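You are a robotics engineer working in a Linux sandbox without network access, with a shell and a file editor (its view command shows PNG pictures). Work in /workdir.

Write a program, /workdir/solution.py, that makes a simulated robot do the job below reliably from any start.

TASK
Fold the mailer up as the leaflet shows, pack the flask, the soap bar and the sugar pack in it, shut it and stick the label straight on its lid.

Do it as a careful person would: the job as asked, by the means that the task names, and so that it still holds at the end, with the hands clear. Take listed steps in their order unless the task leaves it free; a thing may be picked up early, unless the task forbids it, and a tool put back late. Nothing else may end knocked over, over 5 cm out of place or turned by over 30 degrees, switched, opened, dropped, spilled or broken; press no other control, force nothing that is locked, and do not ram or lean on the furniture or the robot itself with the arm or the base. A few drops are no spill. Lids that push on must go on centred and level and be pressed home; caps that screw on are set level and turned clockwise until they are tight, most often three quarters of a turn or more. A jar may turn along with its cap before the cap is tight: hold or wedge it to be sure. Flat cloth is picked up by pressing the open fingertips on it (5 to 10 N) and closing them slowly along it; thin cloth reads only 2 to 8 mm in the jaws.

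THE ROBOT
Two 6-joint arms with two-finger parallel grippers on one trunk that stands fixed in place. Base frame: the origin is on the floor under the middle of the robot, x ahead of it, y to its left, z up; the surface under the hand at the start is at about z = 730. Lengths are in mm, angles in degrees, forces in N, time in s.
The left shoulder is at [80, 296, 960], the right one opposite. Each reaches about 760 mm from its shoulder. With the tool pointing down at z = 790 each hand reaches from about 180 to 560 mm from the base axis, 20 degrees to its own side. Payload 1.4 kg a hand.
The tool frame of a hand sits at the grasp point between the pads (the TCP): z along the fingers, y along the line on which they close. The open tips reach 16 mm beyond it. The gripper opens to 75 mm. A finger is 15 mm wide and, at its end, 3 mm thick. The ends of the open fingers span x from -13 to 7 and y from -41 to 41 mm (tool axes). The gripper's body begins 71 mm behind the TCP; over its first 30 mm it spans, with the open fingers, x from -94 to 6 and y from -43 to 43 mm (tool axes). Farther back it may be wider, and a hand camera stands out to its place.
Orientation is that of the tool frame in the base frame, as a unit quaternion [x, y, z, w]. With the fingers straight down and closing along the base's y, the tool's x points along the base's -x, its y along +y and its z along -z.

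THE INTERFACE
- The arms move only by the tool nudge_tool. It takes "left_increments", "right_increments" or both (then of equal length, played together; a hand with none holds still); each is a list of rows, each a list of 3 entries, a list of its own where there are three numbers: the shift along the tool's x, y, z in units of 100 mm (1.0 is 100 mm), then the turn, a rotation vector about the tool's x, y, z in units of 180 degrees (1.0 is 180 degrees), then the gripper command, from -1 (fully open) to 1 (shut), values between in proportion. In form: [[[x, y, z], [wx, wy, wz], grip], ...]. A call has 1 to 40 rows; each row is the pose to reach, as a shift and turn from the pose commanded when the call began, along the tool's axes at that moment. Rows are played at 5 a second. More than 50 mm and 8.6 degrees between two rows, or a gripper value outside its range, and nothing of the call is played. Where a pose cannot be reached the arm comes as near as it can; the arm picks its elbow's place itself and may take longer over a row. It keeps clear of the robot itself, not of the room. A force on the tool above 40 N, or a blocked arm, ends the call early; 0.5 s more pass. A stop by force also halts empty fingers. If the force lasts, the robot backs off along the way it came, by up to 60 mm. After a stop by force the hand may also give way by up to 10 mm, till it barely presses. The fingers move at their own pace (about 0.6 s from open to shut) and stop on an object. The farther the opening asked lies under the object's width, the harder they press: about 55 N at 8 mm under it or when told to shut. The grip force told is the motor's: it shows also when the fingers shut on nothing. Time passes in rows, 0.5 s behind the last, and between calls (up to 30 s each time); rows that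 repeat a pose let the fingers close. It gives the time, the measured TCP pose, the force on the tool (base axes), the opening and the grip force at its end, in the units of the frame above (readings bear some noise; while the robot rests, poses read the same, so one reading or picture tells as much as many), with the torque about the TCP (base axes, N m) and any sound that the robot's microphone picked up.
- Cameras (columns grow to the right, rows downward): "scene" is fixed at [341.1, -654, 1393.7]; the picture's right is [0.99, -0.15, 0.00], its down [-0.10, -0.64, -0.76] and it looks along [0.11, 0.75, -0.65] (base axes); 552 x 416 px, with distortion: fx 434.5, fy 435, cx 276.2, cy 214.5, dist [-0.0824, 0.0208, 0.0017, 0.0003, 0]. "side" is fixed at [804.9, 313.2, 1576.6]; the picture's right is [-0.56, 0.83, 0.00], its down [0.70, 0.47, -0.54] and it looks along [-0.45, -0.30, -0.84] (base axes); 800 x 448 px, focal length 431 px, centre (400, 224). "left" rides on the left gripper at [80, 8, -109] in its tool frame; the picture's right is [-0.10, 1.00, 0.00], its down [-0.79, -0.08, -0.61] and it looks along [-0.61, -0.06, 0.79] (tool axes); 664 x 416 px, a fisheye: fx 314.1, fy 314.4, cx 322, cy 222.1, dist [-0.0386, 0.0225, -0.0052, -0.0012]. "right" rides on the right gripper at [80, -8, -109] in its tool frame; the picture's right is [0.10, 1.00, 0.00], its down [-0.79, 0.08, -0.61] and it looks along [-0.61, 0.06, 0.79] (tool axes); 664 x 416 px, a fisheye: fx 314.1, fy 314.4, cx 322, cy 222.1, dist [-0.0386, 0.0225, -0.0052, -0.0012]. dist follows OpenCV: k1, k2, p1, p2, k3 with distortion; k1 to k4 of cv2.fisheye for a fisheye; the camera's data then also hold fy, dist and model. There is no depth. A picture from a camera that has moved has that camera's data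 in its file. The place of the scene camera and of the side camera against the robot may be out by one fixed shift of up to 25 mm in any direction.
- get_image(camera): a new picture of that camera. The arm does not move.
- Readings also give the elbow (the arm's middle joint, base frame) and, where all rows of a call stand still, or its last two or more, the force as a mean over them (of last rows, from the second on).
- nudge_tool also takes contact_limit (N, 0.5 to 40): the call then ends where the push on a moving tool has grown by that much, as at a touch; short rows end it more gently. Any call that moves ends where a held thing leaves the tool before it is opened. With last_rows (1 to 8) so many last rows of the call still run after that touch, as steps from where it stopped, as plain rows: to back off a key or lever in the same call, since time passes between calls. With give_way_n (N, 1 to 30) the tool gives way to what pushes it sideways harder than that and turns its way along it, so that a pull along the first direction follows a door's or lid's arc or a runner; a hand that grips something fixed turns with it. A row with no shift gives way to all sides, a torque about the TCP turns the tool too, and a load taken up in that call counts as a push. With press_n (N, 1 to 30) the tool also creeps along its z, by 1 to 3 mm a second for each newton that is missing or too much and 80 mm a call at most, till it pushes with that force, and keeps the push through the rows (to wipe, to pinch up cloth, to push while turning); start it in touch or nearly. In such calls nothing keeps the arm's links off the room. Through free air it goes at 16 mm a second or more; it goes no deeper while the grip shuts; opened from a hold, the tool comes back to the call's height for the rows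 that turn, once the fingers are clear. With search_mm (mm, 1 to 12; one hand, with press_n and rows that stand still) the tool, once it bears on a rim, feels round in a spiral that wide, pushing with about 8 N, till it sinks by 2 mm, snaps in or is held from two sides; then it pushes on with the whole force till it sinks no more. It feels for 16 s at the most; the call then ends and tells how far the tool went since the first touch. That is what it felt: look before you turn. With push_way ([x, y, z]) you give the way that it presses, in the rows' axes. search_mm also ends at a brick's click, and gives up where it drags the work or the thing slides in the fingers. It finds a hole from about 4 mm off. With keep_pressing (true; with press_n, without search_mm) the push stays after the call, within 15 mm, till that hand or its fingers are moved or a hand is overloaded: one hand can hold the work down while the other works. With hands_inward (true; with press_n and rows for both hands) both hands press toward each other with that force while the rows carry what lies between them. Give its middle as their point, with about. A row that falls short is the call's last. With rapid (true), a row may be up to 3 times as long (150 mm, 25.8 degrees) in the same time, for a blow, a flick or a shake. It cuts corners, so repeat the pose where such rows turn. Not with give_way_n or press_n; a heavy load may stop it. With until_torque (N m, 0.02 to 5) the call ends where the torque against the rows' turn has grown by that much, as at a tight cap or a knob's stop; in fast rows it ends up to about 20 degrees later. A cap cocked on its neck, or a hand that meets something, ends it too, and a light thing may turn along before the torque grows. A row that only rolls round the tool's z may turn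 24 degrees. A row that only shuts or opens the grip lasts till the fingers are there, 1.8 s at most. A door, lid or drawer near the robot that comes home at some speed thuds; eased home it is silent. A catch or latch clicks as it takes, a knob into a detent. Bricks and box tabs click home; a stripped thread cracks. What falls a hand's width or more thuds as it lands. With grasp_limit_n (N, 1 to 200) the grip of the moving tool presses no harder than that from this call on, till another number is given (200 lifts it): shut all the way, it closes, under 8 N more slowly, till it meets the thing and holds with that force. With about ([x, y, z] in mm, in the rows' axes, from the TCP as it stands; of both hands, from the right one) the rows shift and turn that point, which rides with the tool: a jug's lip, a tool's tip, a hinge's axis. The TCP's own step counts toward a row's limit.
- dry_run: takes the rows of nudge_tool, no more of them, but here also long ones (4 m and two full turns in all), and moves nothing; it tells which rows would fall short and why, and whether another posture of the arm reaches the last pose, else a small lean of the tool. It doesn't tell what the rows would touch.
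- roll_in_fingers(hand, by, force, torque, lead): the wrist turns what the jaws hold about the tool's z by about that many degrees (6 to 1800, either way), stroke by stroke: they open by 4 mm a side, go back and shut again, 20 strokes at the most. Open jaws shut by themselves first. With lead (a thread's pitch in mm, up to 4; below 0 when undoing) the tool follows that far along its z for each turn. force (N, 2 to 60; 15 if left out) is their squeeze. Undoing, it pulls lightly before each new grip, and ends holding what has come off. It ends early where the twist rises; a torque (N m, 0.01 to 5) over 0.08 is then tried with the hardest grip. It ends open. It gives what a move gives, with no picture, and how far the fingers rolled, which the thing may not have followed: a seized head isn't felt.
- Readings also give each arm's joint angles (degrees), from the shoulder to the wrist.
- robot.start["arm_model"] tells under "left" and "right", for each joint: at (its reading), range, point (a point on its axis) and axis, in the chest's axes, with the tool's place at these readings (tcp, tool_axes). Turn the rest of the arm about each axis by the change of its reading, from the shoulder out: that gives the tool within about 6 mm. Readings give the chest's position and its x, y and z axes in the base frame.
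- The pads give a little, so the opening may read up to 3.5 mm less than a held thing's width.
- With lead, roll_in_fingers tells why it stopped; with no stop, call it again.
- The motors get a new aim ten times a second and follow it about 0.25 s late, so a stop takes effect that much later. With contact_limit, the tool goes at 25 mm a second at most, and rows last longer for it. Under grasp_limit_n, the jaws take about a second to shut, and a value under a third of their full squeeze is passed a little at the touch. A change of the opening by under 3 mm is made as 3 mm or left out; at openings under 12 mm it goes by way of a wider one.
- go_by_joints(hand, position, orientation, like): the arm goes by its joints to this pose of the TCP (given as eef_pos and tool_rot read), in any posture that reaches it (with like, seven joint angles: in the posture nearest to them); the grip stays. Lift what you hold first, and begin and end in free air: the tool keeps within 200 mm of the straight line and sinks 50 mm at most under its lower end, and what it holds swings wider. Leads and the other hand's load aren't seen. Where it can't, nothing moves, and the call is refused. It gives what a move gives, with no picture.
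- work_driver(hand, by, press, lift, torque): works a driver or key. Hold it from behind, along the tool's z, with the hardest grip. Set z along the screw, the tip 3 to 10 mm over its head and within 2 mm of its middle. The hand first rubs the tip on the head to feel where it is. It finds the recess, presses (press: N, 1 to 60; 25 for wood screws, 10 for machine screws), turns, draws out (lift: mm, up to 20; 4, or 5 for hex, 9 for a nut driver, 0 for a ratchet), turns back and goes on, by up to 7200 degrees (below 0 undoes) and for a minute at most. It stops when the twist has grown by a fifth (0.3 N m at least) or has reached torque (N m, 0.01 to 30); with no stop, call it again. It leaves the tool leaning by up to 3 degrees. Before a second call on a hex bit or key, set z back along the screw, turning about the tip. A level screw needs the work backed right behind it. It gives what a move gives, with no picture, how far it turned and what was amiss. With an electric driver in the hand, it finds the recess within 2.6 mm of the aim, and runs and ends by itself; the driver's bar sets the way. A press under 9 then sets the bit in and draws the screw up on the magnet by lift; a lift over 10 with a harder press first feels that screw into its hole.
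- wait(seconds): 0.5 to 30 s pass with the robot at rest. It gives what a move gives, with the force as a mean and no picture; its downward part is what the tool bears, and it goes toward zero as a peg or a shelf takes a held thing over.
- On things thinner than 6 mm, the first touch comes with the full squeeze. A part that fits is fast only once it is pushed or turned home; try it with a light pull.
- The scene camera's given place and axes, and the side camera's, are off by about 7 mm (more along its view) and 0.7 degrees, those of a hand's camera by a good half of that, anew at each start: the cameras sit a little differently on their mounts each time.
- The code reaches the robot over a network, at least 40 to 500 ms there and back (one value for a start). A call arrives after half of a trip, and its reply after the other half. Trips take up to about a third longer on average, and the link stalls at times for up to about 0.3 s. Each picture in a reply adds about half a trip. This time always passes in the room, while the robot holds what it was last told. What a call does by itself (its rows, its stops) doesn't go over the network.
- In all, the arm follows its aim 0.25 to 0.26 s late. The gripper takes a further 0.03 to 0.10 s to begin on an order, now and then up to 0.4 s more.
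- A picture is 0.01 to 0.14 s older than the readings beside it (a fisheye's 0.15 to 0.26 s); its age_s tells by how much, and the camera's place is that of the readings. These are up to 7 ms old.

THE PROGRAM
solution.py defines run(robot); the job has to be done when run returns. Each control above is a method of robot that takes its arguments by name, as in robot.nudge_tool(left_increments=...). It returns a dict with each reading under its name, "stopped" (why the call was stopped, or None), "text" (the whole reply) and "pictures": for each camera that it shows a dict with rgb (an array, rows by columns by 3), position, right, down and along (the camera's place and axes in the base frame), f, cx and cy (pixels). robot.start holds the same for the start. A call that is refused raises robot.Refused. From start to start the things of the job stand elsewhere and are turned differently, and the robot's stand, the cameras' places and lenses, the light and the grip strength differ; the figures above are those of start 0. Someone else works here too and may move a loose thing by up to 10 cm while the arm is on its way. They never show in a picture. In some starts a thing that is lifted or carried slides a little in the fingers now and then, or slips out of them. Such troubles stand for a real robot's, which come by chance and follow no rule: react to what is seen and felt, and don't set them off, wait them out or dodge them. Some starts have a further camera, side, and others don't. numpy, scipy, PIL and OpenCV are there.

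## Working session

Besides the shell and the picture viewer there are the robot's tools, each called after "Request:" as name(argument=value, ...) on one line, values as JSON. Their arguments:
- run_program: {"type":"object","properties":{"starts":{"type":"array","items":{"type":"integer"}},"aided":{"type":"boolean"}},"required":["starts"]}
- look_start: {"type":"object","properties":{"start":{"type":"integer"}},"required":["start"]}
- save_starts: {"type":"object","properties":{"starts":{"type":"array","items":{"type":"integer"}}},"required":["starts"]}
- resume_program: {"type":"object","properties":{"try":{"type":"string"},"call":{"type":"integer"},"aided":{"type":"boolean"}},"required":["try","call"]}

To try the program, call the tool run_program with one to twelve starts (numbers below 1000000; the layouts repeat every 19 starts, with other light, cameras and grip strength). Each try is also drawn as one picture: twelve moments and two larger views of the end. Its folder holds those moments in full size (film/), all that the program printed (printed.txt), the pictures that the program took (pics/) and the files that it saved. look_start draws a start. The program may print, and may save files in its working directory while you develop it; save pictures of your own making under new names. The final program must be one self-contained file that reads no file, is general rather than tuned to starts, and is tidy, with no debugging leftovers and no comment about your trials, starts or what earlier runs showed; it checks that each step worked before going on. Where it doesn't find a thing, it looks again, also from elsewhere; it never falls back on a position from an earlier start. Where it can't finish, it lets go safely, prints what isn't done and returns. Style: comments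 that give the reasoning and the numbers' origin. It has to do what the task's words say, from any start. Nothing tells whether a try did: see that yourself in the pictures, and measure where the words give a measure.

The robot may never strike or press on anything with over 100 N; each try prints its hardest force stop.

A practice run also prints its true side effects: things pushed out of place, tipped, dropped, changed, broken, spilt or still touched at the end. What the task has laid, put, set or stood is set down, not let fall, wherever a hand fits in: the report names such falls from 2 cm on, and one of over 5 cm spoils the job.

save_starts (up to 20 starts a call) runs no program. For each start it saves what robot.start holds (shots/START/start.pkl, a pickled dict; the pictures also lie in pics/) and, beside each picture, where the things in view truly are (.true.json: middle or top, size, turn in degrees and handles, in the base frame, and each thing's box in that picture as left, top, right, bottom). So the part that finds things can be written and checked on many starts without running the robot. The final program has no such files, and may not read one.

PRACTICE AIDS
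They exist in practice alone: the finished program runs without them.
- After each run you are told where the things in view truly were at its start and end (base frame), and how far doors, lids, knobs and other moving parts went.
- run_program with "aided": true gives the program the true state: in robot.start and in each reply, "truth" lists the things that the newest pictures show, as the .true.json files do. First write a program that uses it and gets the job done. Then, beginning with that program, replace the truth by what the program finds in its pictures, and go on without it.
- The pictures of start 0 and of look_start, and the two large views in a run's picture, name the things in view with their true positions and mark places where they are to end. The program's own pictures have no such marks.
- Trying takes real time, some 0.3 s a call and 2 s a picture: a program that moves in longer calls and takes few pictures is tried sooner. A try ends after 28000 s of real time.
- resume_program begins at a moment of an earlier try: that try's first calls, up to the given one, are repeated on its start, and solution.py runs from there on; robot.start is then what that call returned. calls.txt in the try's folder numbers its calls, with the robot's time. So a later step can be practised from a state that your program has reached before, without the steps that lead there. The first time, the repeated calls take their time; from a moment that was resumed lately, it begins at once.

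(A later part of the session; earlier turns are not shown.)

```bash
cd /workdir && cat src/arm.py src/shape.py tools/lib.py tools/lg.py tools/pics.py
```

```text
# ---------------------------------------------------------------- the arms

# What lies between a motor reading and the true pose of hand and camera: name, number of values,
# their spread. The task gives "some millimetres and mostly 2 to 6 degrees" for their sum.
ARM_ERRORS = (('zero', 6, (1.5, 1.5, 1.5, 3, 3, 3)),     # joint zeros, degrees
              ('gain', 6, 0.7),                          # degrees per radian of travel
              ('sag', 6, (0.01, 0.05, 0.1, 0.6, 0.6, 0.01)),   # degrees per N m of gravity
              ('play', 6, 0.07),                         # degrees behind the motor, beyond 0.1
              ('foot', 6, (6, 6, 4, 0.8, 0.8, 0.01)),    # the arm's mount on the trunk
              ('links', 4, 1.2),                         # mm
              ('mount', 6, (3, 3, 4, 0.4, 0.4, 0.4)))    # the camera on the hand
STIFFNESS = np.array([80, 80, 80, 10, 10, 10])            # N m per radian, from force against lag
STRAIGHT = np.array([0, 0, 90, 0, 90, 0.0])               # upper arm upright, the rest pointing ahead
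ARM_SPREAD = np.concatenate([np.broadcast_to(s, n) for _, n, s in ARM_ERRORS])
ARM_SPLIT = np.cumsum([n for _, n, _ in ARM_ERRORS])[:-1]


class Arm:
    """Kinematics of one arm, and what it was last told and last read."""
    USED = [0, 1, 3, 4, 5, 6]       # the model's third joint is a dummy

    def __init__(self, start, hand):
        self.hand = hand
        model = start['arm_model'][hand]
        chest = np.array(start['chest position'], float)
        self.at = np.array(model['at'])[self.USED]
        self.range = np.array(model['range'])[self.USED]
        self.point = np.array(model['point'])[self.USED] + chest
        self.axis = unit(np.array(model['axis'])[self.USED])
        self.home = pose(model['tcp'] + chest, Rotation.from_matrix(np.array(model['tool_axes']).T).as_matrix())
        self.lens = inv(self.home) @ Picture(hand, start['pictures'][hand]).given
        self.errors = np.zeros(len(ARM_SPREAD))
        self.q = self.at.copy()             # motor readings
        self.told = self.at.copy()          # the command, as joint angles
        self.adrift = True                  # the command is only roughly known
        self.goal = self.at.copy()          # where the last move was meant to end
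        self.way = np.zeros(6)              # which way each joint last ran
        # How far each joint stays behind its command, running backwards and forwards (degrees).
        self.lag = np.array([[0.45, 1.55, 1.05, 0.75, 0.78, 0.7], [0.45, 1.25, 0.75, 0.75, 0.78, 0.7]])
        self.opening = self.width = 75.0
        self.squeeze = 0.0
        self.push = np.zeros(6)             # the part of the command that only makes force
        self.straight = self.chain(STRAIGHT)

    def chain(self, q):
        T = np.eye(4)
        points, axes = np.empty((6, 3)), np.empty((6, 3))
        for j in range(6):
            points[j] = T[:3, :3] @ self.point[j] + T[:3, 3]
            axes[j] = T[:3, :3] @ self.axis[j]
            T = T @ turn_about(self.point[j], self.axis[j], q[j] - self.at[j])
        return T @ self.home, points, axes

    def read_pose(self, q):
        """The pose that the robot itself reckons for these joint angles."""
        return self.chain(q)[0]

    def true_pose(self, q=None, way=None, errors=None):
        q = self.q if q is None else q
        way = self.way if way is None else way
        zero, gain, sag, play, foot, links, _ = np.split(self.errors if errors is None else errors, ARM_SPLIT)
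        T, p, a = self.chain(q)
        # Rough link weights (N) are enough: they only shape the sag, whose size is fitted.
        weights = np.array([0, 12, 10, 4.5, 4, 7.5])
        centres = np.array([p[0], (p[1] + p[2]) / 2, (p[2] + p[3]) / 2, p[4], p[5], apply(T, [-38, 0, -100])])
        arms = (np.cumsum((weights[:, None] * centres)[::-1], 0)[::-1] - np.cumsum(weights[::-1])[::-1, None] * p) / 1000
        torque = arms[:, 0] * a[:, 1] - arms[:, 1] * a[:, 0]
        T, p, a = self.chain(q + zero + gain * np.radians(q - self.at) + sag * torque - (0.1 + play) * way)
        T[:3, 3] += links[:3] @ unit(p[2:5] - p[1:4]) + links[3] * a[1]
        return pose(p[0]) @ twist(foot) @ pose(-p[0]) @ T

    def camera(self, q=None, way=None, errors=None):
        errors = self.errors if errors is None else errors
        return self.true_pose(q, way, errors) @ self.lens @ twist(errors[-6:])

    def give(self, q, force, point):
        """How far the command has to lie beyond q (degrees) for this point of the tool to exert this force."""
        T, p, a = self.chain(q)
        return np.degrees(np.cross(a, apply(T, point) - p) @ force / 1000 / STIFFNESS)

    def inverse(self, T):
        """Joint angles of the faultless arm for pose T, in closed form: a turning base, three
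        parallel joints, and two wrist joints whose axes cross."""
        T0, p, a = self.straight
        wrist = np.array([p[4, 0], p[4, 1], p[5, 2]])
        w = apply(T, apply(inv(T0), wrist)) - p[0]
        bearing = np.degrees(np.arctan2(w[1], w[0]))
        R = rot('z', -bearing) @ T[:3, :3] @ T0[:3, :3].T
        dip, swing = np.arctan2(-R[2, 0], R[0, 0]), np.arcsin(np.clip(R[1, 0], -1, 1))
        roll = np.arctan2(-R[1, 2], R[1, 1])
        # In the arm's plane, as complex numbers: forwards is real, upwards imaginary.
        upper, fore, last = [complex(d[0], d[2]) for d in (p[2] - p[1], p[3] - p[2], wrist - p[3])]
        to = complex(np.hypot(w[0], w[1]) - (p[1, 0] - p[0, 0]), w[2] - (p[1, 2] - p[0, 2])) - last * np.exp(-1j * dip)
        cosine = (abs(to) ** 2 - abs(upper) ** 2 - abs(fore) ** 2) / (2 * abs(upper * fore))
        bend = np.arccos(np.clip(cosine, -1, 1)) - 3 * max(cosine - 1, 0)
        elbow = bend - np.angle(upper / fore)
        shoulder = np.angle((upper + fore * np.exp(-1j * elbow)) / to)
        q = np.degrees([np.radians(bearing) * a[0, 2], shoulder, elbow, dip - shoulder - elbow, swing * a[4, 2], roll * a[5, 0]])
        return wrap(q) + STRAIGHT

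    def solve(self, T, rounds=3):
        """Motor angles that truly give pose T; they may lie beyond the joints' ranges."""
        wanted = self.inverse(T)
        q = wanted - self.errors[:6]
        for _ in range(rounds if self.leeway(q) > -10 else 0):
            q = q + wrap(wanted - self.inverse(self.true_pose(q, 0)))
        return q

    def leeway(self, q):
        """Degrees to the nearest joint limit, less the friction lead; the elbow is straight at 14."""
        return min((q - self.range[:, 0]).min() - 2, (self.range[:, 1] - q).min() - 2, q[2] - 24)

    def take_reading(self, reply):
        q = np.array(reply[self.hand + '_joint angles'], float)[self.USED]
        self.way = np.clip(self.way + (q - self.q) / 0.15, -1, 1)
        self.q = q
        self.width = reply[self.hand + '_grip_width']
        self.squeeze = reply[self.hand + '_grip_force']
        self.force = np.array(reply[self.hand + '_force'], float)


# ---------------------------------------------------------------- the room that an arm takes

def lattice(corners, step):
    """Points all over the skin of the solid whose eight corners are given, as a 2 x 2 x 2 array."""
    corners = np.reshape(corners, (2, 2, 2, 3)).astype(float)
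    counts = [int(np.linalg.norm(np.diff(corners, axis=k), axis=-1).max() / step) + 2 for k in range(3)]
    u, v, w = [np.c_[1 - t, t] for t in (np.linspace(0, 1, n) for n in counts)]
    points = np.einsum('ai,bj,ck,ijkd->abcd', u, v, w, corners)
    skin = np.ones(counts, bool)
    skin[1:-1, 1:-1, 1:-1] = False
    return points[skin]


def slab(a, b, step):
    """The solid between two rectangles, each given as z, x from, x to, y from, y to."""
    return lattice([[x, y, z] for z, x0, x1, y0, y1 in (a, b) for x in (x0, x1) for y in (y0, y1)], step)


def finger(step):
    """One finger with its pad at y = 0 (tool axes); measured in the hands' pictures of each other."""
    sections = ((16, -6, 6, 0, 2.5), (-2, -20, 6, 0, 5.5), (-36, -55, 7, 0, 19), (-55, -90, 7, 0, 27))
    return np.vstack([slab(a, b, step * k) for a, b, k in zip(sections, sections[1:], (1, 1.6, 2.2))])


def both(points, opening):
    return np.vstack([(points + [0, opening / 2, 0]) * [1, side, 1] for side in (-1, 1)])


FINGER, ROUGH_FINGER = finger(2.5), finger(9)
PALM = slab((-60, -94, 6, -40, 40), (-85, -94, 6, -43, 43), 18)
PLATFORM = 168, 900         # the robot keeps its arms ahead of or above these, for its own stand
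GUARD = 35                  # and it keeps them this far apart


def rod(a, b, radius):
    n = int(np.linalg.norm(np.subtract(a, b)) / max(radius * 0.7, 8)) + 2
    return np.linspace([*a, radius], [*b, radius], n)


def balls(arm, q, opening):
    """The arm as balls (x, y, z, radius), fingers first, where its motors read it to be."""
    tool, p, axes = arm.chain(q)
    eye = arm.lens[:3, 3]
    hand = np.vstack([np.pad(np.vstack([both(ROUGH_FINGER, opening), PALM]), ((0, 0), (0, 1))),
                      rod([-44, 0, -100], [-44, 0, -170], 30), rod([-20, 0, -125], eye + [0, 0, -14], 6),
                      rod(eye + [5, 0, -7], eye + [8, 0, -11], 16)])
    hand[:, :3] = apply(tool, hand[:, :3])
    wrist = apply(tool, [-44, 0, -166])
    along = unit(p[3] - p[2])
    knuckle = p[2] + 55 * along + 50 * np.cross(along, axes[2])       # the forearm is cranked upwards
    return np.vstack([hand, rod(wrist, p[4] + unit(p[4] - wrist) * 8, 42), rod(p[4], p[3], 34),
                      rod(p[3], knuckle, 38), rod(knuckle, p[2], 42)])


def placed(arm, q, opening, T=None):
    """The arm's balls where the motors read them, and where they truly are."""
    read = balls(arm, q, opening)
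    T = arm.true_pose(q, 0) if T is None else T
    return read, np.c_[apply(T @ inv(arm.read_pose(q)), read[:, :3]), read[:, 3]]


def draw_arm(mask, picture, arm):
    """Mark the pixels in which an arm may stand."""
    T = arm.true_pose()
    for part in (*np.split(both(ROUGH_FINGER, arm.width), 2), PALM, PALM * [1, 1.25, 1.2] + [6, 0, 0]):
        uv, ok = picture.project(apply(T, part))
        if ok.any():
            hull = cv2.convexHull(np.int32(uv))
            cv2.fillPoly(mask, [hull], 1)
            cv2.polylines(mask, [hull], True, 1, 14 if picture.name == arm.hand else 6)
    links = placed(arm, arm.q, 0)[1][2 * len(ROUGH_FINGER) + len(PALM):]
    links = np.vstack([links, rod(*arm.chain(arm.q)[1][1:3], 42)])
    uv, _ = picture.project(links[:, :3])
    for centre, (*point, radius) in zip(uv, np.c_[apply(inv(picture.T), links[:, :3]), links[:, 3]]):
        if point[2] > radius:
            cv2.circle(mask, np.int32(centre).tolist(), int(picture.f[0] * radius / np.linalg.norm(point)) + 2, 1, -1)


def distance(a, b):
    """The least gap between two sets of balls."""
    return (cdist(a[:, :3], b[:, :3]) - a[:, 3:] - b[:, 3]).min()


class Block:
    """Something that stands on the table: its pose (middle of its underside) and size."""

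    def __init__(self, T, size):
        self.T, self.size = T, np.array(size, float)

    def distance(self, points):
        beyond = np.abs(apply(inv(self.T), points) - [0, 0, self.size[2] / 2]) - self.size / 2
        return np.linalg.norm(np.maximum(beyond, 0), axis=-1) + np.minimum(beyond.max(-1), 0)


def make_grids(step=9):
    grids = {}
    for k, (name, panel) in enumerate(PANELS.items()):
        low, high = panel.outline.min(0), panel.outline.max(0)
        grid = np.mgrid[low[0] + 2:high[0]:step, low[1] + 2:high[1]:step].reshape(2, -1).T
        grid = np.vstack([grid[inside(panel.outline, grid)], EDGE_AT[EDGE_PANEL == k]])
        grids[name] = np.c_[grid, np.full(len(grid), CARD / 2)]
    return grids


GRIDS = make_grids()


def card_points(M, angles, names=PANELS):
    poses = panel_poses(M, angles)
    return np.vstack([apply(poses[name], GRIDS[name]) for name in names])
import pickle,sys,json,glob,os
import numpy as np
from where import folder,every
np.set_printoptions(precision=2,suppress=True,linewidth=170)
def _load(*names):
    for n in names: exec(compile(open(f'/workdir/src/{n}.py').read(),f'/workdir/src/{n}.py','exec'),globals())
_load(*open('/workdir/src/ORDER').read().split())
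def log(run):
    return pickle.load(open(folder(run)+'/log.pkl','rb'))
def save(im,name='a'): cv2.imwrite(f'/workdir/v/{name}.png',np.ascontiguousarray(im[...,::-1] if im.ndim==3 else im))
def sheet(ims,n):
    h=max(i.shape[0] for i in ims); w=max(i.shape[1] for i in ims)
    ims=[np.pad(i,((0,h-i.shape[0]),(0,w-i.shape[1]),(0,0))) for i in ims]
    ims+=[ims[0]*0]*(-len(ims)%n)
    return np.vstack([np.hstack(ims[i:i+n]) for i in range(0,len(ims),n)])
def bot_from(run,mark):
    def build(o):
        if isinstance(o,tuple) and len(o)==3 and isinstance(o[0],str) and o[0]=='OBJ':
            x=object.__new__(globals()[o[1]]); x.__dict__.update({k:build(v) for k,v in o[2].items()}); return x
        if isinstance(o,dict): return {k:build(v) for k,v in o.items()}
        return o
    b=build(pickle.load(open(folder(run)+f'/mark_{mark}.pkl','rb'))[1]); b.tracker.arms=b.arms; return b
def set_state(b,ex):
    b.tracker.x=ex['x'].copy()
    for h in HANDS:
        a=b.arms[h]; a.q=ex[h]['q']; a.way=ex[h]['way']; a.errors=ex['x'][b.tracker.block[h]]
def up(b):
    b.__class__=globals().get('Packer',Folder); b.things=getattr(b,'things',{})
    for a in b.arms.values(): a.straight=a.chain(STRAIGHT); a.push=getattr(a,'push',np.zeros(6))
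    return b
def why(b,hand,T,opening=0,beside=None,card=None,tip=None):
    a=b.arms[hand]; q=a.solve(T,0); read,true=b.posture(hand,T,opening,tip); free=true[2*len(ROUGH_FINGER):]
    v=dict(joint=a.leeway(q),plat=np.min(np.maximum(read[:,0]-168,read[:,2]-900)-read[:,3]),table=np.min(free[:,2]-free[:,3])-738)
    if beside is not None: v.update(guard=distance(read,beside[0])-35,arms=distance(true,beside[1])-15)
    if card is not None: v['card']=np.min(card.query(free[:,:3])[0]-free[:,3]-4)
    for n,t in b.things.items(): v[n[:5]]=np.min(t.distance(true[:,:3])-true[:,3]-8)
    return f"{hand[0]} q{q.round().astype(int)} "+' '.join(f'{k}={x:.0f}' for k,x in v.items() if x<30)
def nearest(b,hand,T,opening,angles=None,n=3):
    """which panels are nearest to which part of the hand (tool coords)"""
    true=b.posture(hand,T,opening)[1]; out=[]
    for name in PANELS:
        pts=card_points(b.tracker.M,{**b.tracker.angles,**(angles or {})},[name]); dd=cKDTree(pts).query(true[:,:3])[0]-true[:,3]-1.5; k=dd.argmin()
        out.append((dd[k],name,apply(inv(T),true[k,:3]).round().astype(int).tolist()))
    return ' '.join(f'{nm}:{d:.0f}{p}' for d,nm,p in sorted(out)[:n])
def states(run):
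    """(call, true angles, extras, reply) after each call"""
    L=log(run); n0=int(open(folder(run)+'/solution.py').read().split('\nN0 = ')[-1].split('\n')[0]); st={}; out={}
    names={'mailer front wall': 'front', 'mailer back wall': 'back', 'mailer lid': 'lid', 'mailer tuck flap': 'tuck'}
    for s in HANDS: names.update({f'mailer {s} {a}': f'{s} {c}' for a, c in (('inner wall', 'inner'), ('outer wall', 'outer'), ('wall top', 'top'), ('front ear', 'front ear'), ('back ear', 'back ear'), ('lid wing', 'wing'))})
    for i,(nm,kw,r,ex) in enumerate(L):
        for t in r.get('truth') or []:
            if t['name'] in names: st[names[t['name']]]=t['now']
        out[n0+i]=(dict(st),ex,r,nm,kw)
    return out
def force(b,hand,told,q,point=TIP):
    a=b.arms[hand]; T,p,ax=a.chain(q); J=np.cross(ax,apply(T,point)-p)/1000; tau=np.radians(told-q)*STIFFNESS; w=1/(np.radians(a.lag.mean(0))*STIFFNESS)
    return np.linalg.lstsq(J*w[:,None],tau*w,rcond=None)[0]
def stiffness(b,hand,q,point=TIP):
    a=b.arms[hand]; T,p,ax=a.chain(q); J=np.cross(ax,apply(T,point)-p)/1000; return J.T@np.diag(1/STIFFNESS)@J*1000
def truths(run):
    L=log(run); T={}; out=[]
    for l in L:
        for t in l[2].get('truth') or []: T[t['name']]=t
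        out.append(dict(T))
    return out
_G={}
def gains_of(run):
    n=folder(run).split('start')[-1]
    if n not in _G:
        st=pickle.load(open(f'/workdir/shots/{n}/start.pkl','rb')); _G[n]={}
        m=[t for t in json.load(open(glob.glob(f'/workdir/shots/{n}/pics/*scene.true.json')[0]))['things'] if t['name']=='mailer'][0]
        for c in ('scene','left','right'): _G[n][c]=white_balance(Picture(c,st['pictures'][c]),card_points(pose([*m['centre'][:2],TABLE],rot('z',m['yaw'])),{}))
    return _G[n]
def looks(run,need='P'):
    """(call, bot set to that moment, picture, extras, truth) for each picture of a run"""
    L=log(run); b=up(bot_from(run,'end')); b.gains=getattr(b,'gains',None) or gains_of(run); TT=truths(run); w={}
    n0=int(open(folder(run)+'/solution.py').read().split('\nN0 = ')[-1].split('\n')[0])
    for i,(nm,kw,r,ex) in enumerate(L):
        for h in HANDS: w[h]=r.get(h+'_grip_width',w.get(h))
        if nm=='get_image' and need in ex:
            set_state(b,ex)
            for h in HANDS: b.arms[h].width=w[h]
            if 'P' in ex: b.tracker.P=ex['P'].copy(); b.tracker.x=ex['x0'].copy()
            yield n0+i,b,b.picture(kw['camera'],r['pictures'][kw['camera']]),ex,TT[i]
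def overlay(p,tr,mask=True):
    im=np.clip(p.colour,0,255).astype(np.uint8).copy()
    if mask:
        im[is_card(cv2.blur(p.colour,(3,3)))]|=np.uint8([128,0,0]); im[p.covered>0]|=np.uint8([0,0,128])
    poses=panel_poses(tr.M,tr.angles)
    for n in PANELS: cv2.polylines(im,[np.int32(p.project(apply(poses[n],RIMS[n]))[0]*8)],True,(0,255,0),1,cv2.LINE_AA,3)
    return np.ascontiguousarray(im[::-1,::-1]) if p.name in HANDS else im
def small(im,k=0.62): return cv2.resize(im,None,fx=k,fy=k,interpolation=cv2.INTER_AREA)
def layout(n):
    T={}
    for f in glob.glob(f'/workdir/shots/{n}/pics/*.true.json'):
        for t in json.load(open(f))['things']: T[t['name']]=t
    return T
def tpose(t): return pose([*t['centre'][:2],TABLE],rot('z',t['yaw']))
"""compact view of a run's log: only what changed from line to line"""
import sys,re,glob
from where import folder
f=folder(sys.argv[1])+'/log.txt'; last={}; m0=None; lo=int(sys.argv[2]) if len(sys.argv)>2 else 0; hi=int(sys.argv[3]) if len(sys.argv)>3 else 9999
for l in open(f):
    l=l.rstrip(); n=re.match(r'\[(\d+)\]',l)
    m=re.search(r' M\[(.*?)\] (\S+) t(\S+)(.*)',l)
    if m:
        M='M'+','.join(str(round(float(x))) for x in m[1].split(','))+f' {float(m[2]):.0f}'+(f' t{m[3]}' if m[3]!='0' else ''); out=[M] if M!=m0 else []; m0=M
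        for k,v in re.findall(r'(\w+)=(\S+)',m[4]):
            if abs(float(v)-last.get(k,0))>=1.5: out.append(f'{k}={float(v):.0f}'); last[k]=float(v)
        l=l[:m.start()]+' '+' '.join(out)
    l=re.sub(r'\[([-\d. ]+)\]',lambda x:'['+' '.join(f'{float(v):.0f}' for v in x[1].split())+']',l); l=re.sub(r'(\[[-\d ]+\])\1',r'\1',l).replace('np.float64','')
    if not n or lo<=int(n[1])<=hi: print(l[:200])
import sys; sys.path.insert(0,'/workdir/tools')
from lib import *
"""pics.py RUN CAM [ncol] [scale] [sel] [crop]: sheet of a run's pictures"""
run=sys.argv[1]; cams=sys.argv[2].split(','); n=int(sys.argv[3]) if len(sys.argv)>3 else 3; sc=float(sys.argv[4]) if len(sys.argv)>4 else 0.6
L=log(run); n0=int(open(folder(run)+'/solution.py').read().split('\nN0 = ')[-1].split('\n')[0])
ims=[]
for i,(name,kw,r,ex) in enumerate(L):
    if name=='get_image' and kw['camera'] in cams:
        im=np.ascontiguousarray(r['pictures'][kw['camera']]['rgb'])
        if kw['camera'] in HANDS: im=np.ascontiguousarray(im[::-1,::-1])
        if len(sys.argv)>6:
            x0,y0,x1,y1=eval(sys.argv[6]); im=im[y0:y1,x0:x1]
        im=cv2.resize(im,None,fx=sc,fy=sc,interpolation=cv2.INTER_AREA if sc<1 else cv2.INTER_CUBIC)
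        cv2.putText(im,f'{len(ims)}:{n0+i}',(3,14),0,0.5,(255,255,0),1); ims.append(im)
if len(sys.argv)>5 and sys.argv[5]!=':':
    s=sys.argv[5]; ims=eval(f'ims[{s}]') if ':' in s else [ims[int(k)] for k in s.split(',')]
save(sheet(ims,n)); print(len(ims))
```

```bash
cd /workdir && python3 - <<'E'
import re,glob
s=open('exp/common.py').read()
a=s.index('def aided_look'); b=s.index('def aid():')
s=s[:a]+'''def aided_look(b, *names, moved=0, changed=None):
    d = b.robot; tr = b.tracker; ps = []; tr.loosen(moved, changed or {})
    for name in names:
        ps.append(b.picture(name)); d.log[-1][3].update(P=tr.P.copy(), x0=tr.x.copy(), changed=changed, true=now(d), fresh=list(d.fresh), names=names)
    if not MOCK and d.helped:
        for k, v in now(d).items(): tr.expect(tr.block['mailer'][6 + CREASES.index(k)], v, 0.3)
    tr.search(ps); n = [tr.observe(p) for p in ps]
    wrong = {k: (round(tr.angles[k]), round(v)) for k, v in now(d).items() if abs(tr.angles[k] - v) > 4}
    if changed or d.verbose or not all(n): d.say('look', names, n, [getattr(p, 'fit', [0, 0])[1] for p in ps], tr.x[tr.block['mailer'][[0, 1, 5]]].round(1), {k: round(v) for k, v in (changed or {}).items()}, f'WRONG{wrong}' if wrong and not MOCK else '', d.angles())
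    return sum(n)
'''+s[b:]
s=s.replace("def aid():\n","def aid(helped=True):\n    Dev.helped = helped\n")
s=s.replace("b.__class__ = Folder;","b.__class__ = Packer;")
s=s.replace("    return b\ndef here","    if not getattr(b, 'gains', None): b.gains = {k: np.float32(v) for k, v in GAINS12.items()}\n    return b\ndef here")
import sys; sys.path.insert(0,'tools')
from lib import *
g=gains_of('63'); s+='GAINS12 = '+repr({k:[round(float(x),3) for x in v] for k,v in g.items()})+'\n'
s+='''def true_things(b):
    d = b.robot; off = b.tracker.M[:3, 3] * [1, 1, 0] - [*d.truth['mailer']['centre'][:2], 0] if not MOCK else np.array([13, 3, 0])
    for k in ITEMS:
        t = d.truth[k]; b.things[k] = Block(pose(np.array([*t['centre'][:2], TABLE]) + off, rot('z', t['yaw'])), ITEMS[k])
'''
open('exp/common.py','w').write(s)
for f in glob.glob('exp/h*.py'):
    t=open(f).read(); t=re.sub(r"b\.look\(([^,()]+), (\d+)\)",r"b.look(\1, moved=\2)",t); open(f,'w').write(t)
s=open('tools/mock.py').read()
s=s.replace("lambda s,n,p,*a,**k:","lambda s,p,*a,**k:").replace("follow=g['Bot']","g['Tracker'].search=lambda s,p:None\ng['find']=lambda p,looks,T,reach:(0.9,T)\nfollow=g['Bot']")
open('tools/mock.py','w').write(s)
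for n in range(19):
    T=layout(n); m=T['mailer']; M=tpose(m)
    print(n,'M',np.round(m['centre'][:2]).astype(int),round(m['yaw']),*[f"{k[:2]}{np.round(T[k]['centre'][:2]).astype(int)}{round(T[k]['yaw'])}" for k in ('flask','soap bar','sugar pack','label','leaflet') if k in T])
print(list(T))
E
```

```text
0 M [371  35] -127 fl[413 320]-149 so[638 232]-177 su[545 276]113 la[ 491 -295]-98
1 M [359   7] -103 fl[289 307]-63 so[563 183]19 su[430 386]-178 la[ 481 -375]-118
2 M [356 137] -130 fl[368 407]121 so[594 221]-85 su[521 373]175 la[ 368 -313]-117
3 M [279  22] -87 fl[273 367]125 so[460 218]-92 su[591 226]-151 la[ 549 -324]-121
4 M [370 -72] -112 fl[427 319]-148 so[370 218]-178 su[587 138]60 la[ 586 -353]-101
5 M [300 -69] -109 fl[366 363]14 so[527 206]-82 su[340 210]99 la[ 388 -403]-102
6 M [334 -68] -99 fl[465 206]-18 so[653 300]170 su[236 383]83 la[ 301 -401]-102
7 M [311 -53] -98 fl[297 385]133 so[556 238]155 su[401 263]10 la[ 304 -356]-110
8 M [236 -50] -100 fl[293 355]125 so[430 192]-173 su[452 344]125 la[ 375 -287]-125
9 M [243 152] -82 fl[220 512]95 so[499 383]90 su[399 474]-50 la[ 378 -180]-91
10 M [388 133] -85 fl[510 386]2 so[648 418]-75 su[582 526]-6 la[ 456 -204]-100
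11 M [330 -24] -73 fl[256 361]-165 so[439 330]-91 su[508 229]16 la[ 283 -303]-111
12 M [333  29] -96 fl[311 352]73 so[614 364]105 su[465 290]-25 la[ 519 -341]-88
13 M [283 -17] -114 fl[287 398]-154 so[598 385]64 su[529 215]-71 la[ 279 -311]-106
14 M [293  25] -83 fl[424 407]-174 so[433 320]-9 su[551 390]-122 la[ 458 -243]-107
15 M [275 162] -84 fl[353 447]4 so[491 427]73 su[225 452]-96 la[ 243 -300]-65
16 M [297 -54] -94 fl[224 393]-83 so[386 279]-96 su[275 270]72 la[ 326 -383]-118
17 M [272  58] -86 fl[428 362]-63 so[545 387]-166 su[405 496]137 la[ 462 -276]-110
18 M [319  78] -95 fl[308 396]-51 so[447 454]-7 su[563 371]5 la[ 403 -198]-64
['mailer', 'flask', 'mailer inside', 'soap bar', 'sugar pack', 'label', 'mailer right front ear', 'mailer right outer wall', 'mailer right wall top', 'mailer front wall', 'mailer right inner wall', 'mailer right back ear', 'mailer back wall', 'mailer left inner wall', 'mailer left wall top', 'mailer left front ear']
```

```bash
cd /workdir && python3 tools/pics.py 63 scene,left,right 3 0.7 -3: 
```

```text
3
```

View /workdir/v/a.png

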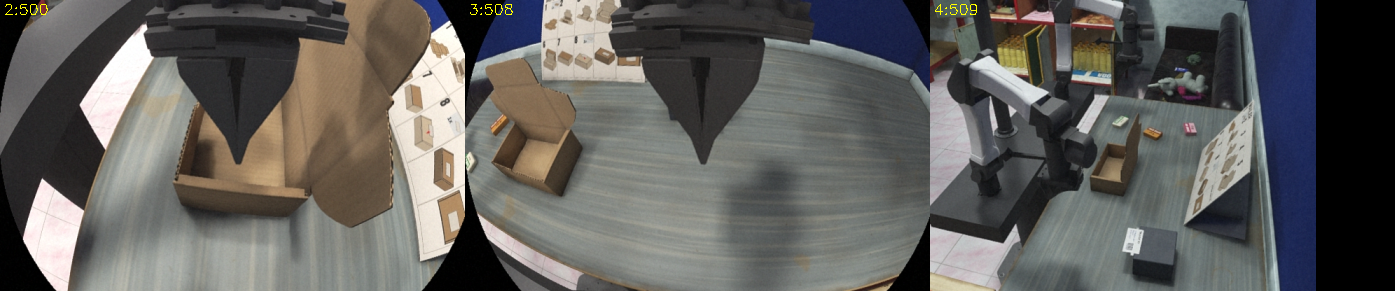

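```bash
cd /workdir && echo "base cam model arm shape track find bot fold pack" > src/ORDER && cat > src/pack.py <<'E'


# ---------------------------------------------------------------- packing

class Packer(Folder):
    """The steps that handle the goods."""

    # Where each item goes in the box (X, Y), and how far it leans as it is set down: the fingers
    # thicken by 20 degrees towards the hand and would else meet the side walls.
    BERTHS = {'soap bar': (57, 6, -15), 'sugar pack': (-57, 6, 15), 'flask': (0, 5, 0)}

    def view_poses(self, point, height):
        """Poses of a hand whose camera looks at this point from about this far above."""
        for slant in (10, 30, 45):
            for bearing in (180, 140, 220, 100, 260):
                eye = point + height * (UP + np.tan(np.radians(slant)) * rot('z', bearing)[:, 0])
                # Pitched so, the camera sees the point well clear of the fingers.
                yield pose(eye, upright(bearing, slant - 15)) @ pose([-80, 0, 109])

    def peer(self, hand, point, height=210):
        """A picture of this point from above."""
        card = self.card()
        T, = self.choose([(T,) for T in self.view_poses(point, height)], lambda T: self.rate(hand, [(T, 75)], cards=[card]), 'a view')
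        self.travel(hand, T, 75)
        return self.picture(hand)

    def locate(self, hand, name):
        thing = self.things[name]
        top = pose([0, 0, thing.size[2]])
        score, T = find(self.peer(hand, thing.T[:3, 3]), LOOKS[name], thing.T @ top, 120)
        thing.T = T @ inv(top)
        return score

    @staticmethod
    def grip(way, pitch):
        """The hand's pose in an item's frame, with the jaws across its width."""
        return pose([0, 0, 11], upright(90 + 90 * way, pitch)) @ pose([0, 0, -11])

    def pack(self, name):
        hand, thing = 'left', self.things[name]
        X, Y, lean = self.BERTHS[name]
        self.locate(hand, name)

        def berth(way, pitch):
            item = pose([X, Y, CARD + abs(sin(lean)) * thing.size[1] / 2], rot('y', lean) @ rot('z', 90 * way))
            return self.tracker.M @ item @ self.grip(way, pitch)

        def rating(*grip):
            T = thing.T @ self.grip(*grip)
            return self.rate(hand, [(T, 75), (pose(60 * UP) @ T, 75), (berth(*grip), 50)], cards=[self.card()] * 2 + [None], but=ITEMS)

        grip = self.choose([(way, pitch) for pitch in (33, 40) for way in (1, -1)], rating, f'the {name}')
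        T = thing.T @ self.grip(*grip)
        self.travel(hand, pose(60 * UP) @ T, 75)
        self.picture(hand)
        self.creep(hand, T, 40 * UP)
        self.go(hand, T, opening=0, grasp_limit_n=10, hold=8)
        self.robot.say('width', self.arms[hand].width)
        self.go(hand, pose(100 * UP) @ T, carrying=True)
        self.picture(hand)
        del self.things[name]
        out = pose(self.tracker.M[:3, :3] @ [-X / 3, -5, 85])
        self.travel(hand, out @ berth(*grip))
        self.look(hand, moved=2)
        T = berth(*grip)
        self.creep(hand, T, 0.6 * out[:3, 3])
        self.go(hand, T, push=-2 * UP)
        self.picture(hand)
        self.go(hand, T, hold=0)
        self.go(hand, T, opening=self.arms[hand].width + 7, hold=4)
        self.go(hand, pose(self.tracker.M[:3, :3] @ [-X / 3, -25, 85]) @ T, speed=12)
        self.look(hand, moved=4)
E
python3 - <<'E'
s=open('/workdir/src/bot.py').read()
s=s.replace("def rate(self, hand, keys, beside=None, cards=None):","def rate(self, hand, keys, beside=None, cards=None, but=()):").replace("beside, card, touching=True) / 15","beside, card, True, but) / 15")
open('/workdir/src/bot.py','w').write(s)
E
cat > exp/p1.py <<'E'
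def experiment(d):
    aid(); b = upgrade(d.restore()); b.look('left', 'right', 'scene', moved=3); true_things(b)
    for k in b.BERTHS:
        b.pack(k); t = d.truth[k]; m = d.truth['mailer']
        d.say(k, apply(inv(pose([*m['centre'][:2], TABLE], rot('z', m['yaw']))), t['centre']), t['yaw'] - m['yaw'], t.get('tilt'))
    b.peer('left', b.tracker.M[:3, 3]); b.park('left'); b.look('scene')
E
python3 tools/build.py p1 63 end && python3 tools/mock.py
```

```text
resume 063_start12 call 509
[512] a view (array([[ -0.87,   0.  ,   0.5 , 540.78],
       [  0.  ,   1.  ,  -0.  , 367.  ],
       [ -0.5 ,   0.  ,  -0.87, 885.6 ],
       [  0.  ,   0.  ,   0.  ,   1.  ]]),) 1.0
  File "solution.py", line 1567, in pack
    grip = self.choose([(way, pitch) for pitch in (33, 40) for way in (1, -1)], rating, f'the {name}')
  File "solution.py", line 1680, in chosen
    o = choose(b, options, rating, what); b.robot.say(what, o, round(rating(*o), 2)); return o
  File "solution.py", line 1000, in choose
    raise Failure(f'no hand can get at {what}')
sol.Failure: no hand can get at the soap bar
```

```bash
cd /workdir && cat > /tmp/t2.py <<'E'
import sys; sys.path.insert(0,'/workdir/tools')
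from lib import *
b=up(bot_from('63','end')); a=b.arms['left']; a.errors=a.errors*0
for z in (737,800,850):
  for pitch in (0,33):
    out=[]
    for lean in (-20,0,10,20,30,45):
        ok=[r for r in range(150,800,10) if a.leeway(a.solve(pose([60+r,300,z],rot('y',-lean)@upright(90,pitch))@pose(-TIP),0))>3]
        out.append((lean,ok[0],ok[-1]) if ok else None)
    print(z,pitch,out)
print([ (n,k[:2],round(np.hypot(layout(n)[k]['centre'][0]-60,layout(n)[k]['centre'][1]-300)), round(abs(wrap(2*(layout(n)[k]['yaw']-np.degrees(np.arctan2(layout(n)[k]['centre'][1]-300,layout(n)[k]['centre'][0]-60))))/2))) for n in range(19) for k in ITEMS if not 230<np.hypot(layout(n)[k]['centre'][0]-60,layout(n)[k]['centre'][1]-300)<470])
print(a.range)
E
python3 /tmp/t2.py
```

```text
737 0 [(-20, 150, 790), (0, 150, 740), (10, 160, 790), (20, 210, 790), (30, 250, 650), (45, 300, 710)]
737 33 [(-20, 150, 790), (0, 180, 740), (10, 220, 780), (20, 240, 790), (30, 270, 650), (45, 280, 700)]
800 0 [(-20, 150, 790), (0, 150, 740), (10, 150, 780), (20, 170, 790), (30, 230, 650), (45, 300, 710)]
800 33 [(-20, 150, 790), (0, 180, 730), (10, 220, 780), (20, 240, 790), (30, 270, 790), (45, 280, 700)]
850 0 [(-20, 150, 790), (0, 150, 730), (10, 150, 780), (20, 150, 790), (30, 150, 790), (45, 280, 700)]
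850 33 [(-20, 150, 790), (0, 180, 730), (10, 220, 770), (20, 240, 790), (30, 270, 790), (45, 280, 690)]
[(0, 'so', 582, 10), (0, 'su', 486, 64), (1, 'fl', 229, 65), (1, 'so', 516, 32), (2, 'so', 540, 77), (3, 'fl', 223, 72), (3, 'su', 536, 37), (4, 'su', 551, 77), (5, 'so', 476, 71), (6, 'so', 593, 10), (6, 'su', 195, 58), (7, 'so', 500, 18), (10, 'so', 600, 86), (10, 'su', 569, 29), (11, 'fl', 205, 2), (12, 'so', 558, 82), (13, 'so', 545, 55), (13, 'su', 477, 61), (14, 'su', 499, 48), (15, 'su', 224, 41), (16, 'fl', 189, 67), (16, 'su', 217, 80), (17, 'so', 493, 4), (18, 'su', 508, 3)]
[[-148.  173.]
 [ -88.  118.]
 [   2.  175.]
 [ -88.   88.]
 [   2.  178.]
 [-118.  118.]]
```

```bash
cd /workdir && sed -i 's/- 3 \* max(cosine - 1, 0)/- np.clip(3 * (cosine - 1), 0, 1)      # out of reach: the elbow bends back/' src/arm.py && python3 /tmp/t2.py | head -6
```

```text
737 0 [(-20, 150, 420), (0, 150, 520), (10, 160, 570), (20, 210, 610), (30, 250, 650), (45, 300, 710)]
737 33 [(-20, 150, 410), (0, 180, 520), (10, 220, 560), (20, 240, 600), (30, 270, 650), (45, 280, 700)]
800 0 [(-20, 150, 400), (0, 150, 520), (10, 150, 560), (20, 170, 610), (30, 230, 650), (45, 300, 710)]
800 33 [(-20, 150, 380), (0, 180, 510), (10, 220, 550), (20, 240, 600), (30, 270, 640), (45, 280, 700)]
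850 0 [(-20, 150, 360), (0, 150, 500), (10, 150, 550), (20, 150, 600), (30, 150, 640), (45, 280, 700)]
850 33 [(-20, 150, 330), (0, 180, 490), (10, 220, 540), (20, 240, 590), (30, 270, 630), (45, 280, 690)]
```

```bash
cd /workdir && python3 - <<'E'
s=open('src/pack.py').read()
s=s.replace('''    @staticmethod
    def grip(''','''    def slide(self, hands, T, goal, spots, opening, force, what):
        """Press two fingertips on one of these spots of something flat, and draw it from pose T to the goal."""
        def place(spot, bearing, pitch, t):
            return between(T, goal, t) @ pose(spot, upright(bearing, pitch)) @ pose([-5 * np.sign(pitch), 0, -16])

        def rating(hand, *touch):
            keys = [(place(*touch, t), opening, TIP) for t in (0, 1)] + [(pose(50 * UP) @ place(*touch, 0), opening)]
            return self.rate(hand, keys, cards=[card] * 3, but=[what])

        card = self.card()
        hand, *touch = self.choose([(hand, spot, bearing, pitch) for pitch in (0, 25, 45, -20) for hand in hands for spot in spots
                                    for bearing in range(-90, 270, 45)], rating, f'the {what}')
        self.park(other(hand))
        self.travel(hand, pose(50 * UP) @ place(*touch, 0), opening)
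        self.creep(hand, place(*touch, 0), 36 * UP)
        self.go(hand, place(*touch, 0), push=-force * UP)
        way = unit(place(*touch, 1)[:3, 3] - place(*touch, 0)[:3, 3])
        self.go(hand, *[place(*touch, t) for t in (0.25, 0.5, 0.75, 1)], speed=8, push=force * (0.3 * way - UP))
        self.go(hand, place(*touch, 1))
        self.go(hand, pose(50 * UP) @ place(*touch, 1))

    @staticmethod
    def grip(''')
open('src/pack.py','w').write(s)
s=open('exp/common.py').read()
s=s.replace("b.robot.say(what, o, round(rating(*o), 2))","what == 'a view' or b.robot.say(what, o, round(rating(*o), 2))")
open('exp/common.py','w').write(s)
s=open('exp/p1.py').read()
s=s.replace("    for k in b.BERTHS:","""    b.locate('left', 'soap bar'); t = b.things['soap bar']; G = pose([-90, 0, 0]) @ t.T
    b.slide(['left'], t.T, G, [(0, 0, 20)], 24, 6, 'soap bar'); t.T = G; d.say(d.truth['soap bar']['centre'])
    for k in b.BERTHS:""")
open('exp/p1.py','w').write(s)
E
python3 tools/build.py p1 63 end && python3 tools/mock.py
```

```text
resume 063_start12 call 509
[514] the soap bar ('left', (0, 0, 20), 90, 25) 1.0
[522] [614.0, 364.0, 740.0]
[524] the soap bar (-1, 33) 1.0
[530] width 75.0
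[543] soap bar [-362.54  244.44   10.  ] 201.0 0
[545] the sugar pack (1, 33) 1.0
[551] width 75.0
[564] sugar pack [-273.37  103.99   10.  ] 71.0 0
[566] the flask (1, 33) 1.0
[572] width 75.0
[585] flask [-318.93  -55.64   10.  ] 169.0 0
mock ok, calls 80, 16 s
```

Request:
resume_program(try="063_start12", call=509, aided=true)

```text
start 12: the program ran to its end; ended at 1488 s after 80 calls; force stops 0; side effects: none; picture: runs/073_start12/film.png
truly, at the start (base frame, mm): mailer middle [333.0, 29.0, 731.0], turned -96.0 degrees; flask middle [311.0, 352.0, 740.0], turned 73.0 degrees; mailer inside top [337.0, 28.0, 733.0], turned -96.0 degrees; soap bar middle [614.0, 364.0, 740.0], turned 105.0 degrees; sugar pack middle [465.0, 290.0, 740.0], turned -25.0 degrees; label middle [519.0, -341.0, 805.0], turned -88.0 degrees; mailer left inner wall middle [355.0, 231.0, 731.0], turned to 0.0 degrees (shut 90.0, open 0.0); mailer right front ear middle [231.0, -87.0, 731.0], turned to -0.0 degrees (shut 90.0, open 0.0); mailer right outer wall middle [318.0, -106.0, 731.0], turned to -0.0 degrees (shut 90.0, open 0.0); mailer front wall middle [243.0, 38.0, 731.0], turned to 0.0 degrees (shut 90.0, open 0.0); mailer left wall top middle [351.0, 197.0, 731.0], turned to 0.0 degrees (shut 90.0, open 0.0); mailer right wall top middle [315.0, -140.0, 731.0], turned to 0.0 degrees (shut 90.0, open 0.0); mailer right inner wall middle [311.0, -174.0, 731.0], turned to 0.0 degrees (shut 90.0, open 0.0); mailer left outer wall middle [347.0, 163.0, 731.0], turned to -0.0 degrees (shut 90.0, open 0.0); mailer right back ear middle [408.0, -106.0, 731.0], turned to 0.0 degrees (shut 90.0, open 0.0); mailer back wall middle [423.0, 19.0, 731.0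], turned to -0.0 degrees (shut 90.0, open 0.0)
truly, at the end (base frame, mm): mailer middle [376.0, -7.0, 731.0], turned -94.0 degrees; flask middle [377.0, -10.0, 743.0], turned -4.0 degrees; mailer inside top [380.0, -8.0, 733.0], turned -94.0 degrees; soap bar middle [536.0, 363.0, 740.0], turned 105.0 degrees; sugar pack middle [379.0, 48.0, 743.0], turned -6.0 degrees; label middle [519.0, -341.0, 805.0], turned -88.0 degrees; mailer right lid wing middle [428.0, -127.0, 853.0], turned to -0.9 degrees (shut 90.0, open 0.0); mailer left lid wing middle [446.0, 103.0, 853.0], turned to -0.7 degrees (shut 90.0, open 0.0); mailer right wall top middle [368.0, -107.0, 795.0], turned to 80.4 degrees (shut 90.0, open 0.0); mailer left wall top middle [383.0, 92.0, 795.0], turned to 80.3 degrees (shut 90.0, open 0.0); mailer right outer wall middle [368.0, -111.0, 763.0], turned to 89.6 degrees (shut 90.0, open 0.0); label feeder middle [578.0, -338.0, 767.0], turned -88.0 degrees; mailer right inner wall middle [368.0, -104.0, 765.0], turned to 98.9 degrees (shut 90.0, open 0.0); mailer left outer wall middle [384.0, 96.0, 763.0], turned to 89.6 degrees (shut 90.0, open 0.0); mailer left inner wall middle [383.0, 89.0, 765.0], turned to 98.9 degrees (shut 90.0, open 0.0); mailer left back ear middle [416.0, 90.0, 762.0], turned to 89.5 degrees (shut 90.0, open 0.0)
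truly, parts that move: mailer left inner wall turns from 90 (shut) to 0 (open) degrees: 0 at the start, 0 to 99 on the way, 98.9 at the end; mailer right front ear turns from 90 (shut) to 0 (open) degrees: -0 at the start, -0 to 89.5 on the way, 89.5 at the end; mailer right outer wall turns from 90 (shut) to 0 (open) degrees: -0 at the start, -0 to 89.6 on the way, 89.6 at the end; mailer front wall turns from 90 (shut) to 0 (open) degrees: 0 at the start, 0 to 90.1 on the way, 90.1 at the end; mailer left wall top turns from 90 (shut) to 0 (open) degrees: 0 at the start, 0 to 80.3 on the way, 80.3 at the end; mailer right wall top turns from 90 (shut) to 0 (open) degrees: 0 at the start, 0 to 80.4 on the way, 80.4 at the end; mailer right inner wall turns from 90 (shut) to 0 (open) degrees: 0 at the start, 0 to 98.9 on the way, 98.9 at the end; mailer left outer wall turns from 90 (shut) to 0 (open) degrees: -0 at the start, -0 to 89.6 on the way, 89.6 at the end
```

```bash
cd /workdir && python3 tools/lg.py 73; python3 tools/pics.py 73 left 4 0.55 1:
```

```text
[514] the soap bar ('left', (0, 0, 20), 90, 25) 1.0
[522] [532.0, 361.0, 740.0]
[524] the soap bar (-1, 33) 1.0
[530] width 40.0
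[543] soap bar [-362 156 10] 196.0 0
[545] the sugar pack (1, 33) 1.0
[551] width 47.7
[564] sugar pack [-55 -1 13] 89.0 0
[566] the flask (1, 33) 1.0
[572] width 43.8
[585] flask [3 1 13] 90.0 0
[589] MARK end
20
```

View /workdir/v/a.png

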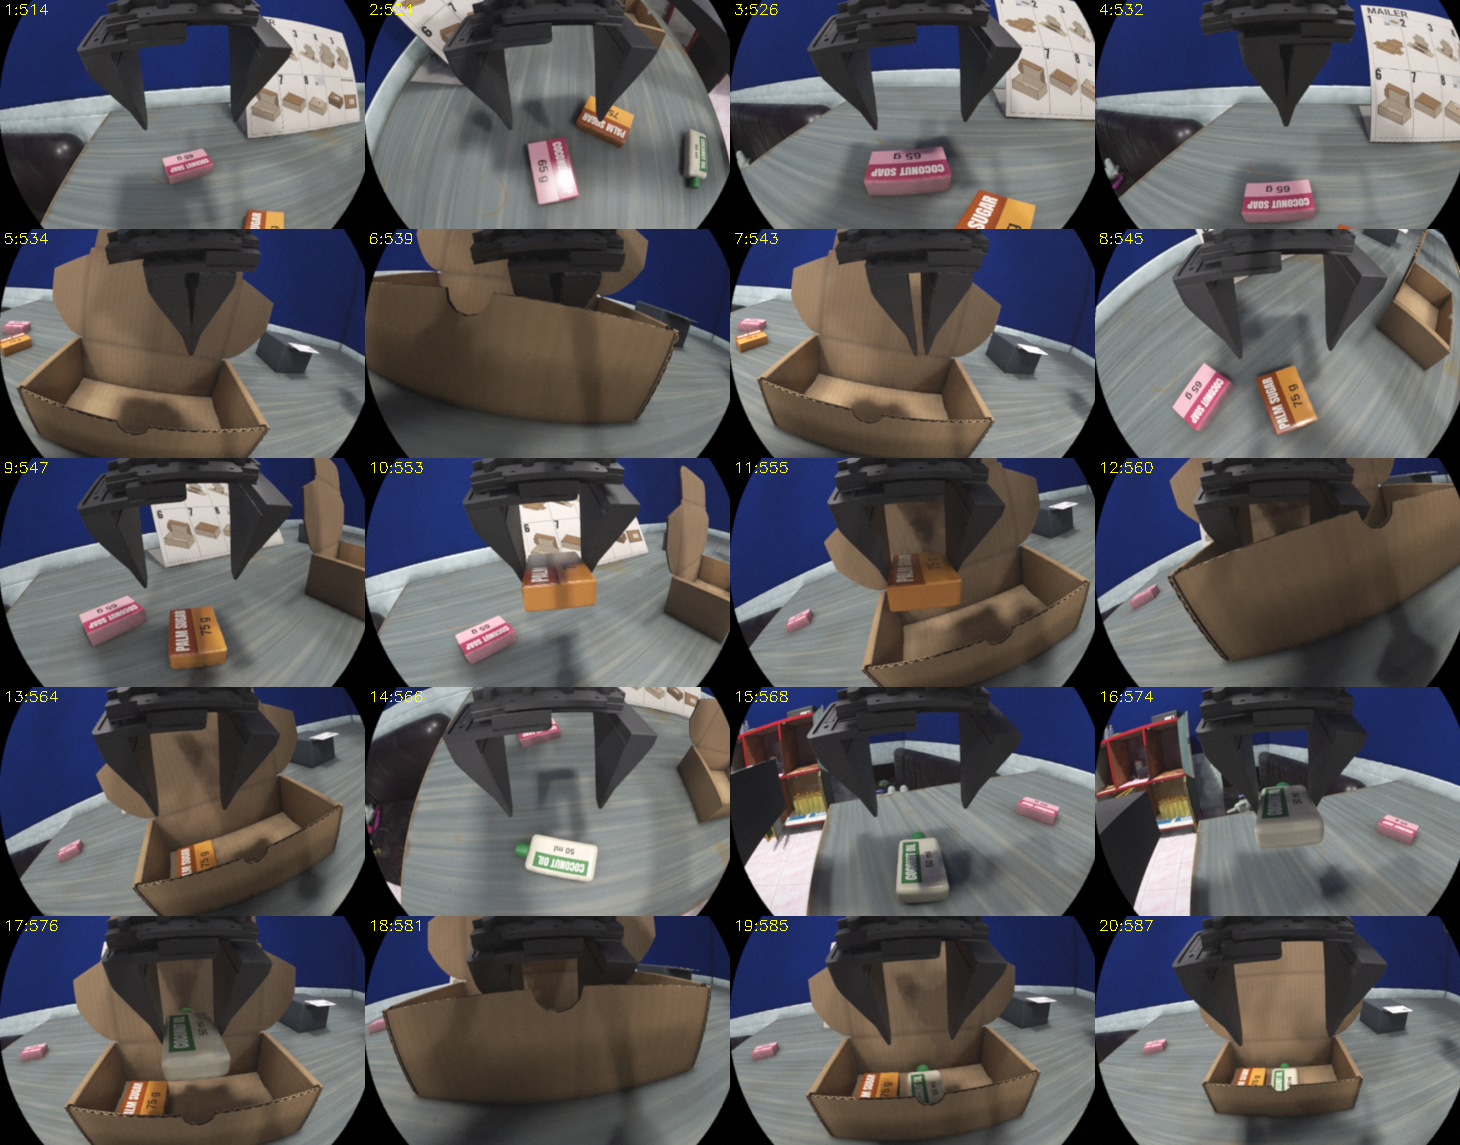

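```bash
cd /workdir && cat > tools/itemset.py <<'E'
import sys; sys.path.insert(0,'/workdir/tools')
from lib import *
"""cases: (tag, picture, name, true top pose in the tracker's gauge)"""
def cases(runs,names):
    for run in runs:
        L=[(n,p,T,b.tracker.M) for n,b,p,ex,T in looks(run,'x')]
        n,p,T,M=L[-1]; G=M@inv(tpose(T['mailer']))
        for n,p,T,M in L:
            if n<30 or p.name=='scene': continue
            for k in names:
                if k not in T or T[k]['centre'][2] not in (740,805): continue
                P=G@tpose(T[k])@pose([0,0,75 if k=='label' else 20]); g=plane(P,np.linspace(-40,40,9),np.linspace(-22,22,5)); c,ok=p.sample(g,p.covered)
                d=p.T[:3,3]-P[:3,3]
                if ok.all() and c.mean()<0.1: yield f'{run}/{n}',p,k,P,np.linalg.norm(d),np.degrees(np.arccos(unit(d)[2]))
if __name__=='__main__':
    res={}
    for tag,p,k,P,dist,slant in cases(sys.argv[1].split(','),sys.argv[2].split(',') if len(sys.argv)>2 else ITEMS):
        if dist>420 or slant>62: continue
        s,F=find(p,LOOKS[k],P@pose([13,-20,0],rot('z',37)),120); E=inv(P)@F; a=np.degrees(np.arctan2(E[1,0],E[0,0])); a=wrap(a) if k in('flask','label') else wrap(2*a)/2
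        res.setdefault(k,[]).append((tag,dist,slant,s,np.hypot(*E[:2,3]),a))
    for k,v in res.items():
        A=np.array([x[1:] for x in v]); ok=(A[:,3]<9)&(abs(A[:,4])<8)
        print(k,len(v),'score min/med',A[ok,2].min().round(2),np.median(A[ok,2]).round(2),'err',np.sqrt((A[ok,3:]**2).mean(0)).round(1),'BAD',*[f'{x[0]} d{x[1]:.0f} s{x[2]:.0f} {x[3]:.2f} e{x[4]:.0f} a{x[5]:.0f};' for x,o in zip(v,ok) if not o][:9])
E
time python3 tools/itemset.py 73,64:1,64:4,64:7,64:10,64:15
```

```text
flask 10 score min/med 0.47 0.79 err [4. 2.] BAD
soap bar 10 score min/med 0.59 0.65 err [4.8 0.6] BAD 73/524 d202 s13 0.28 e14 a-88;
sugar pack 7 score min/med 0.3 0.61 err [2.1 0.9] BAD 73/547 d171 s51 0.58 e18 a0;
real	0m17.724s
user	0m17.163s
sys	0m0.659s
```

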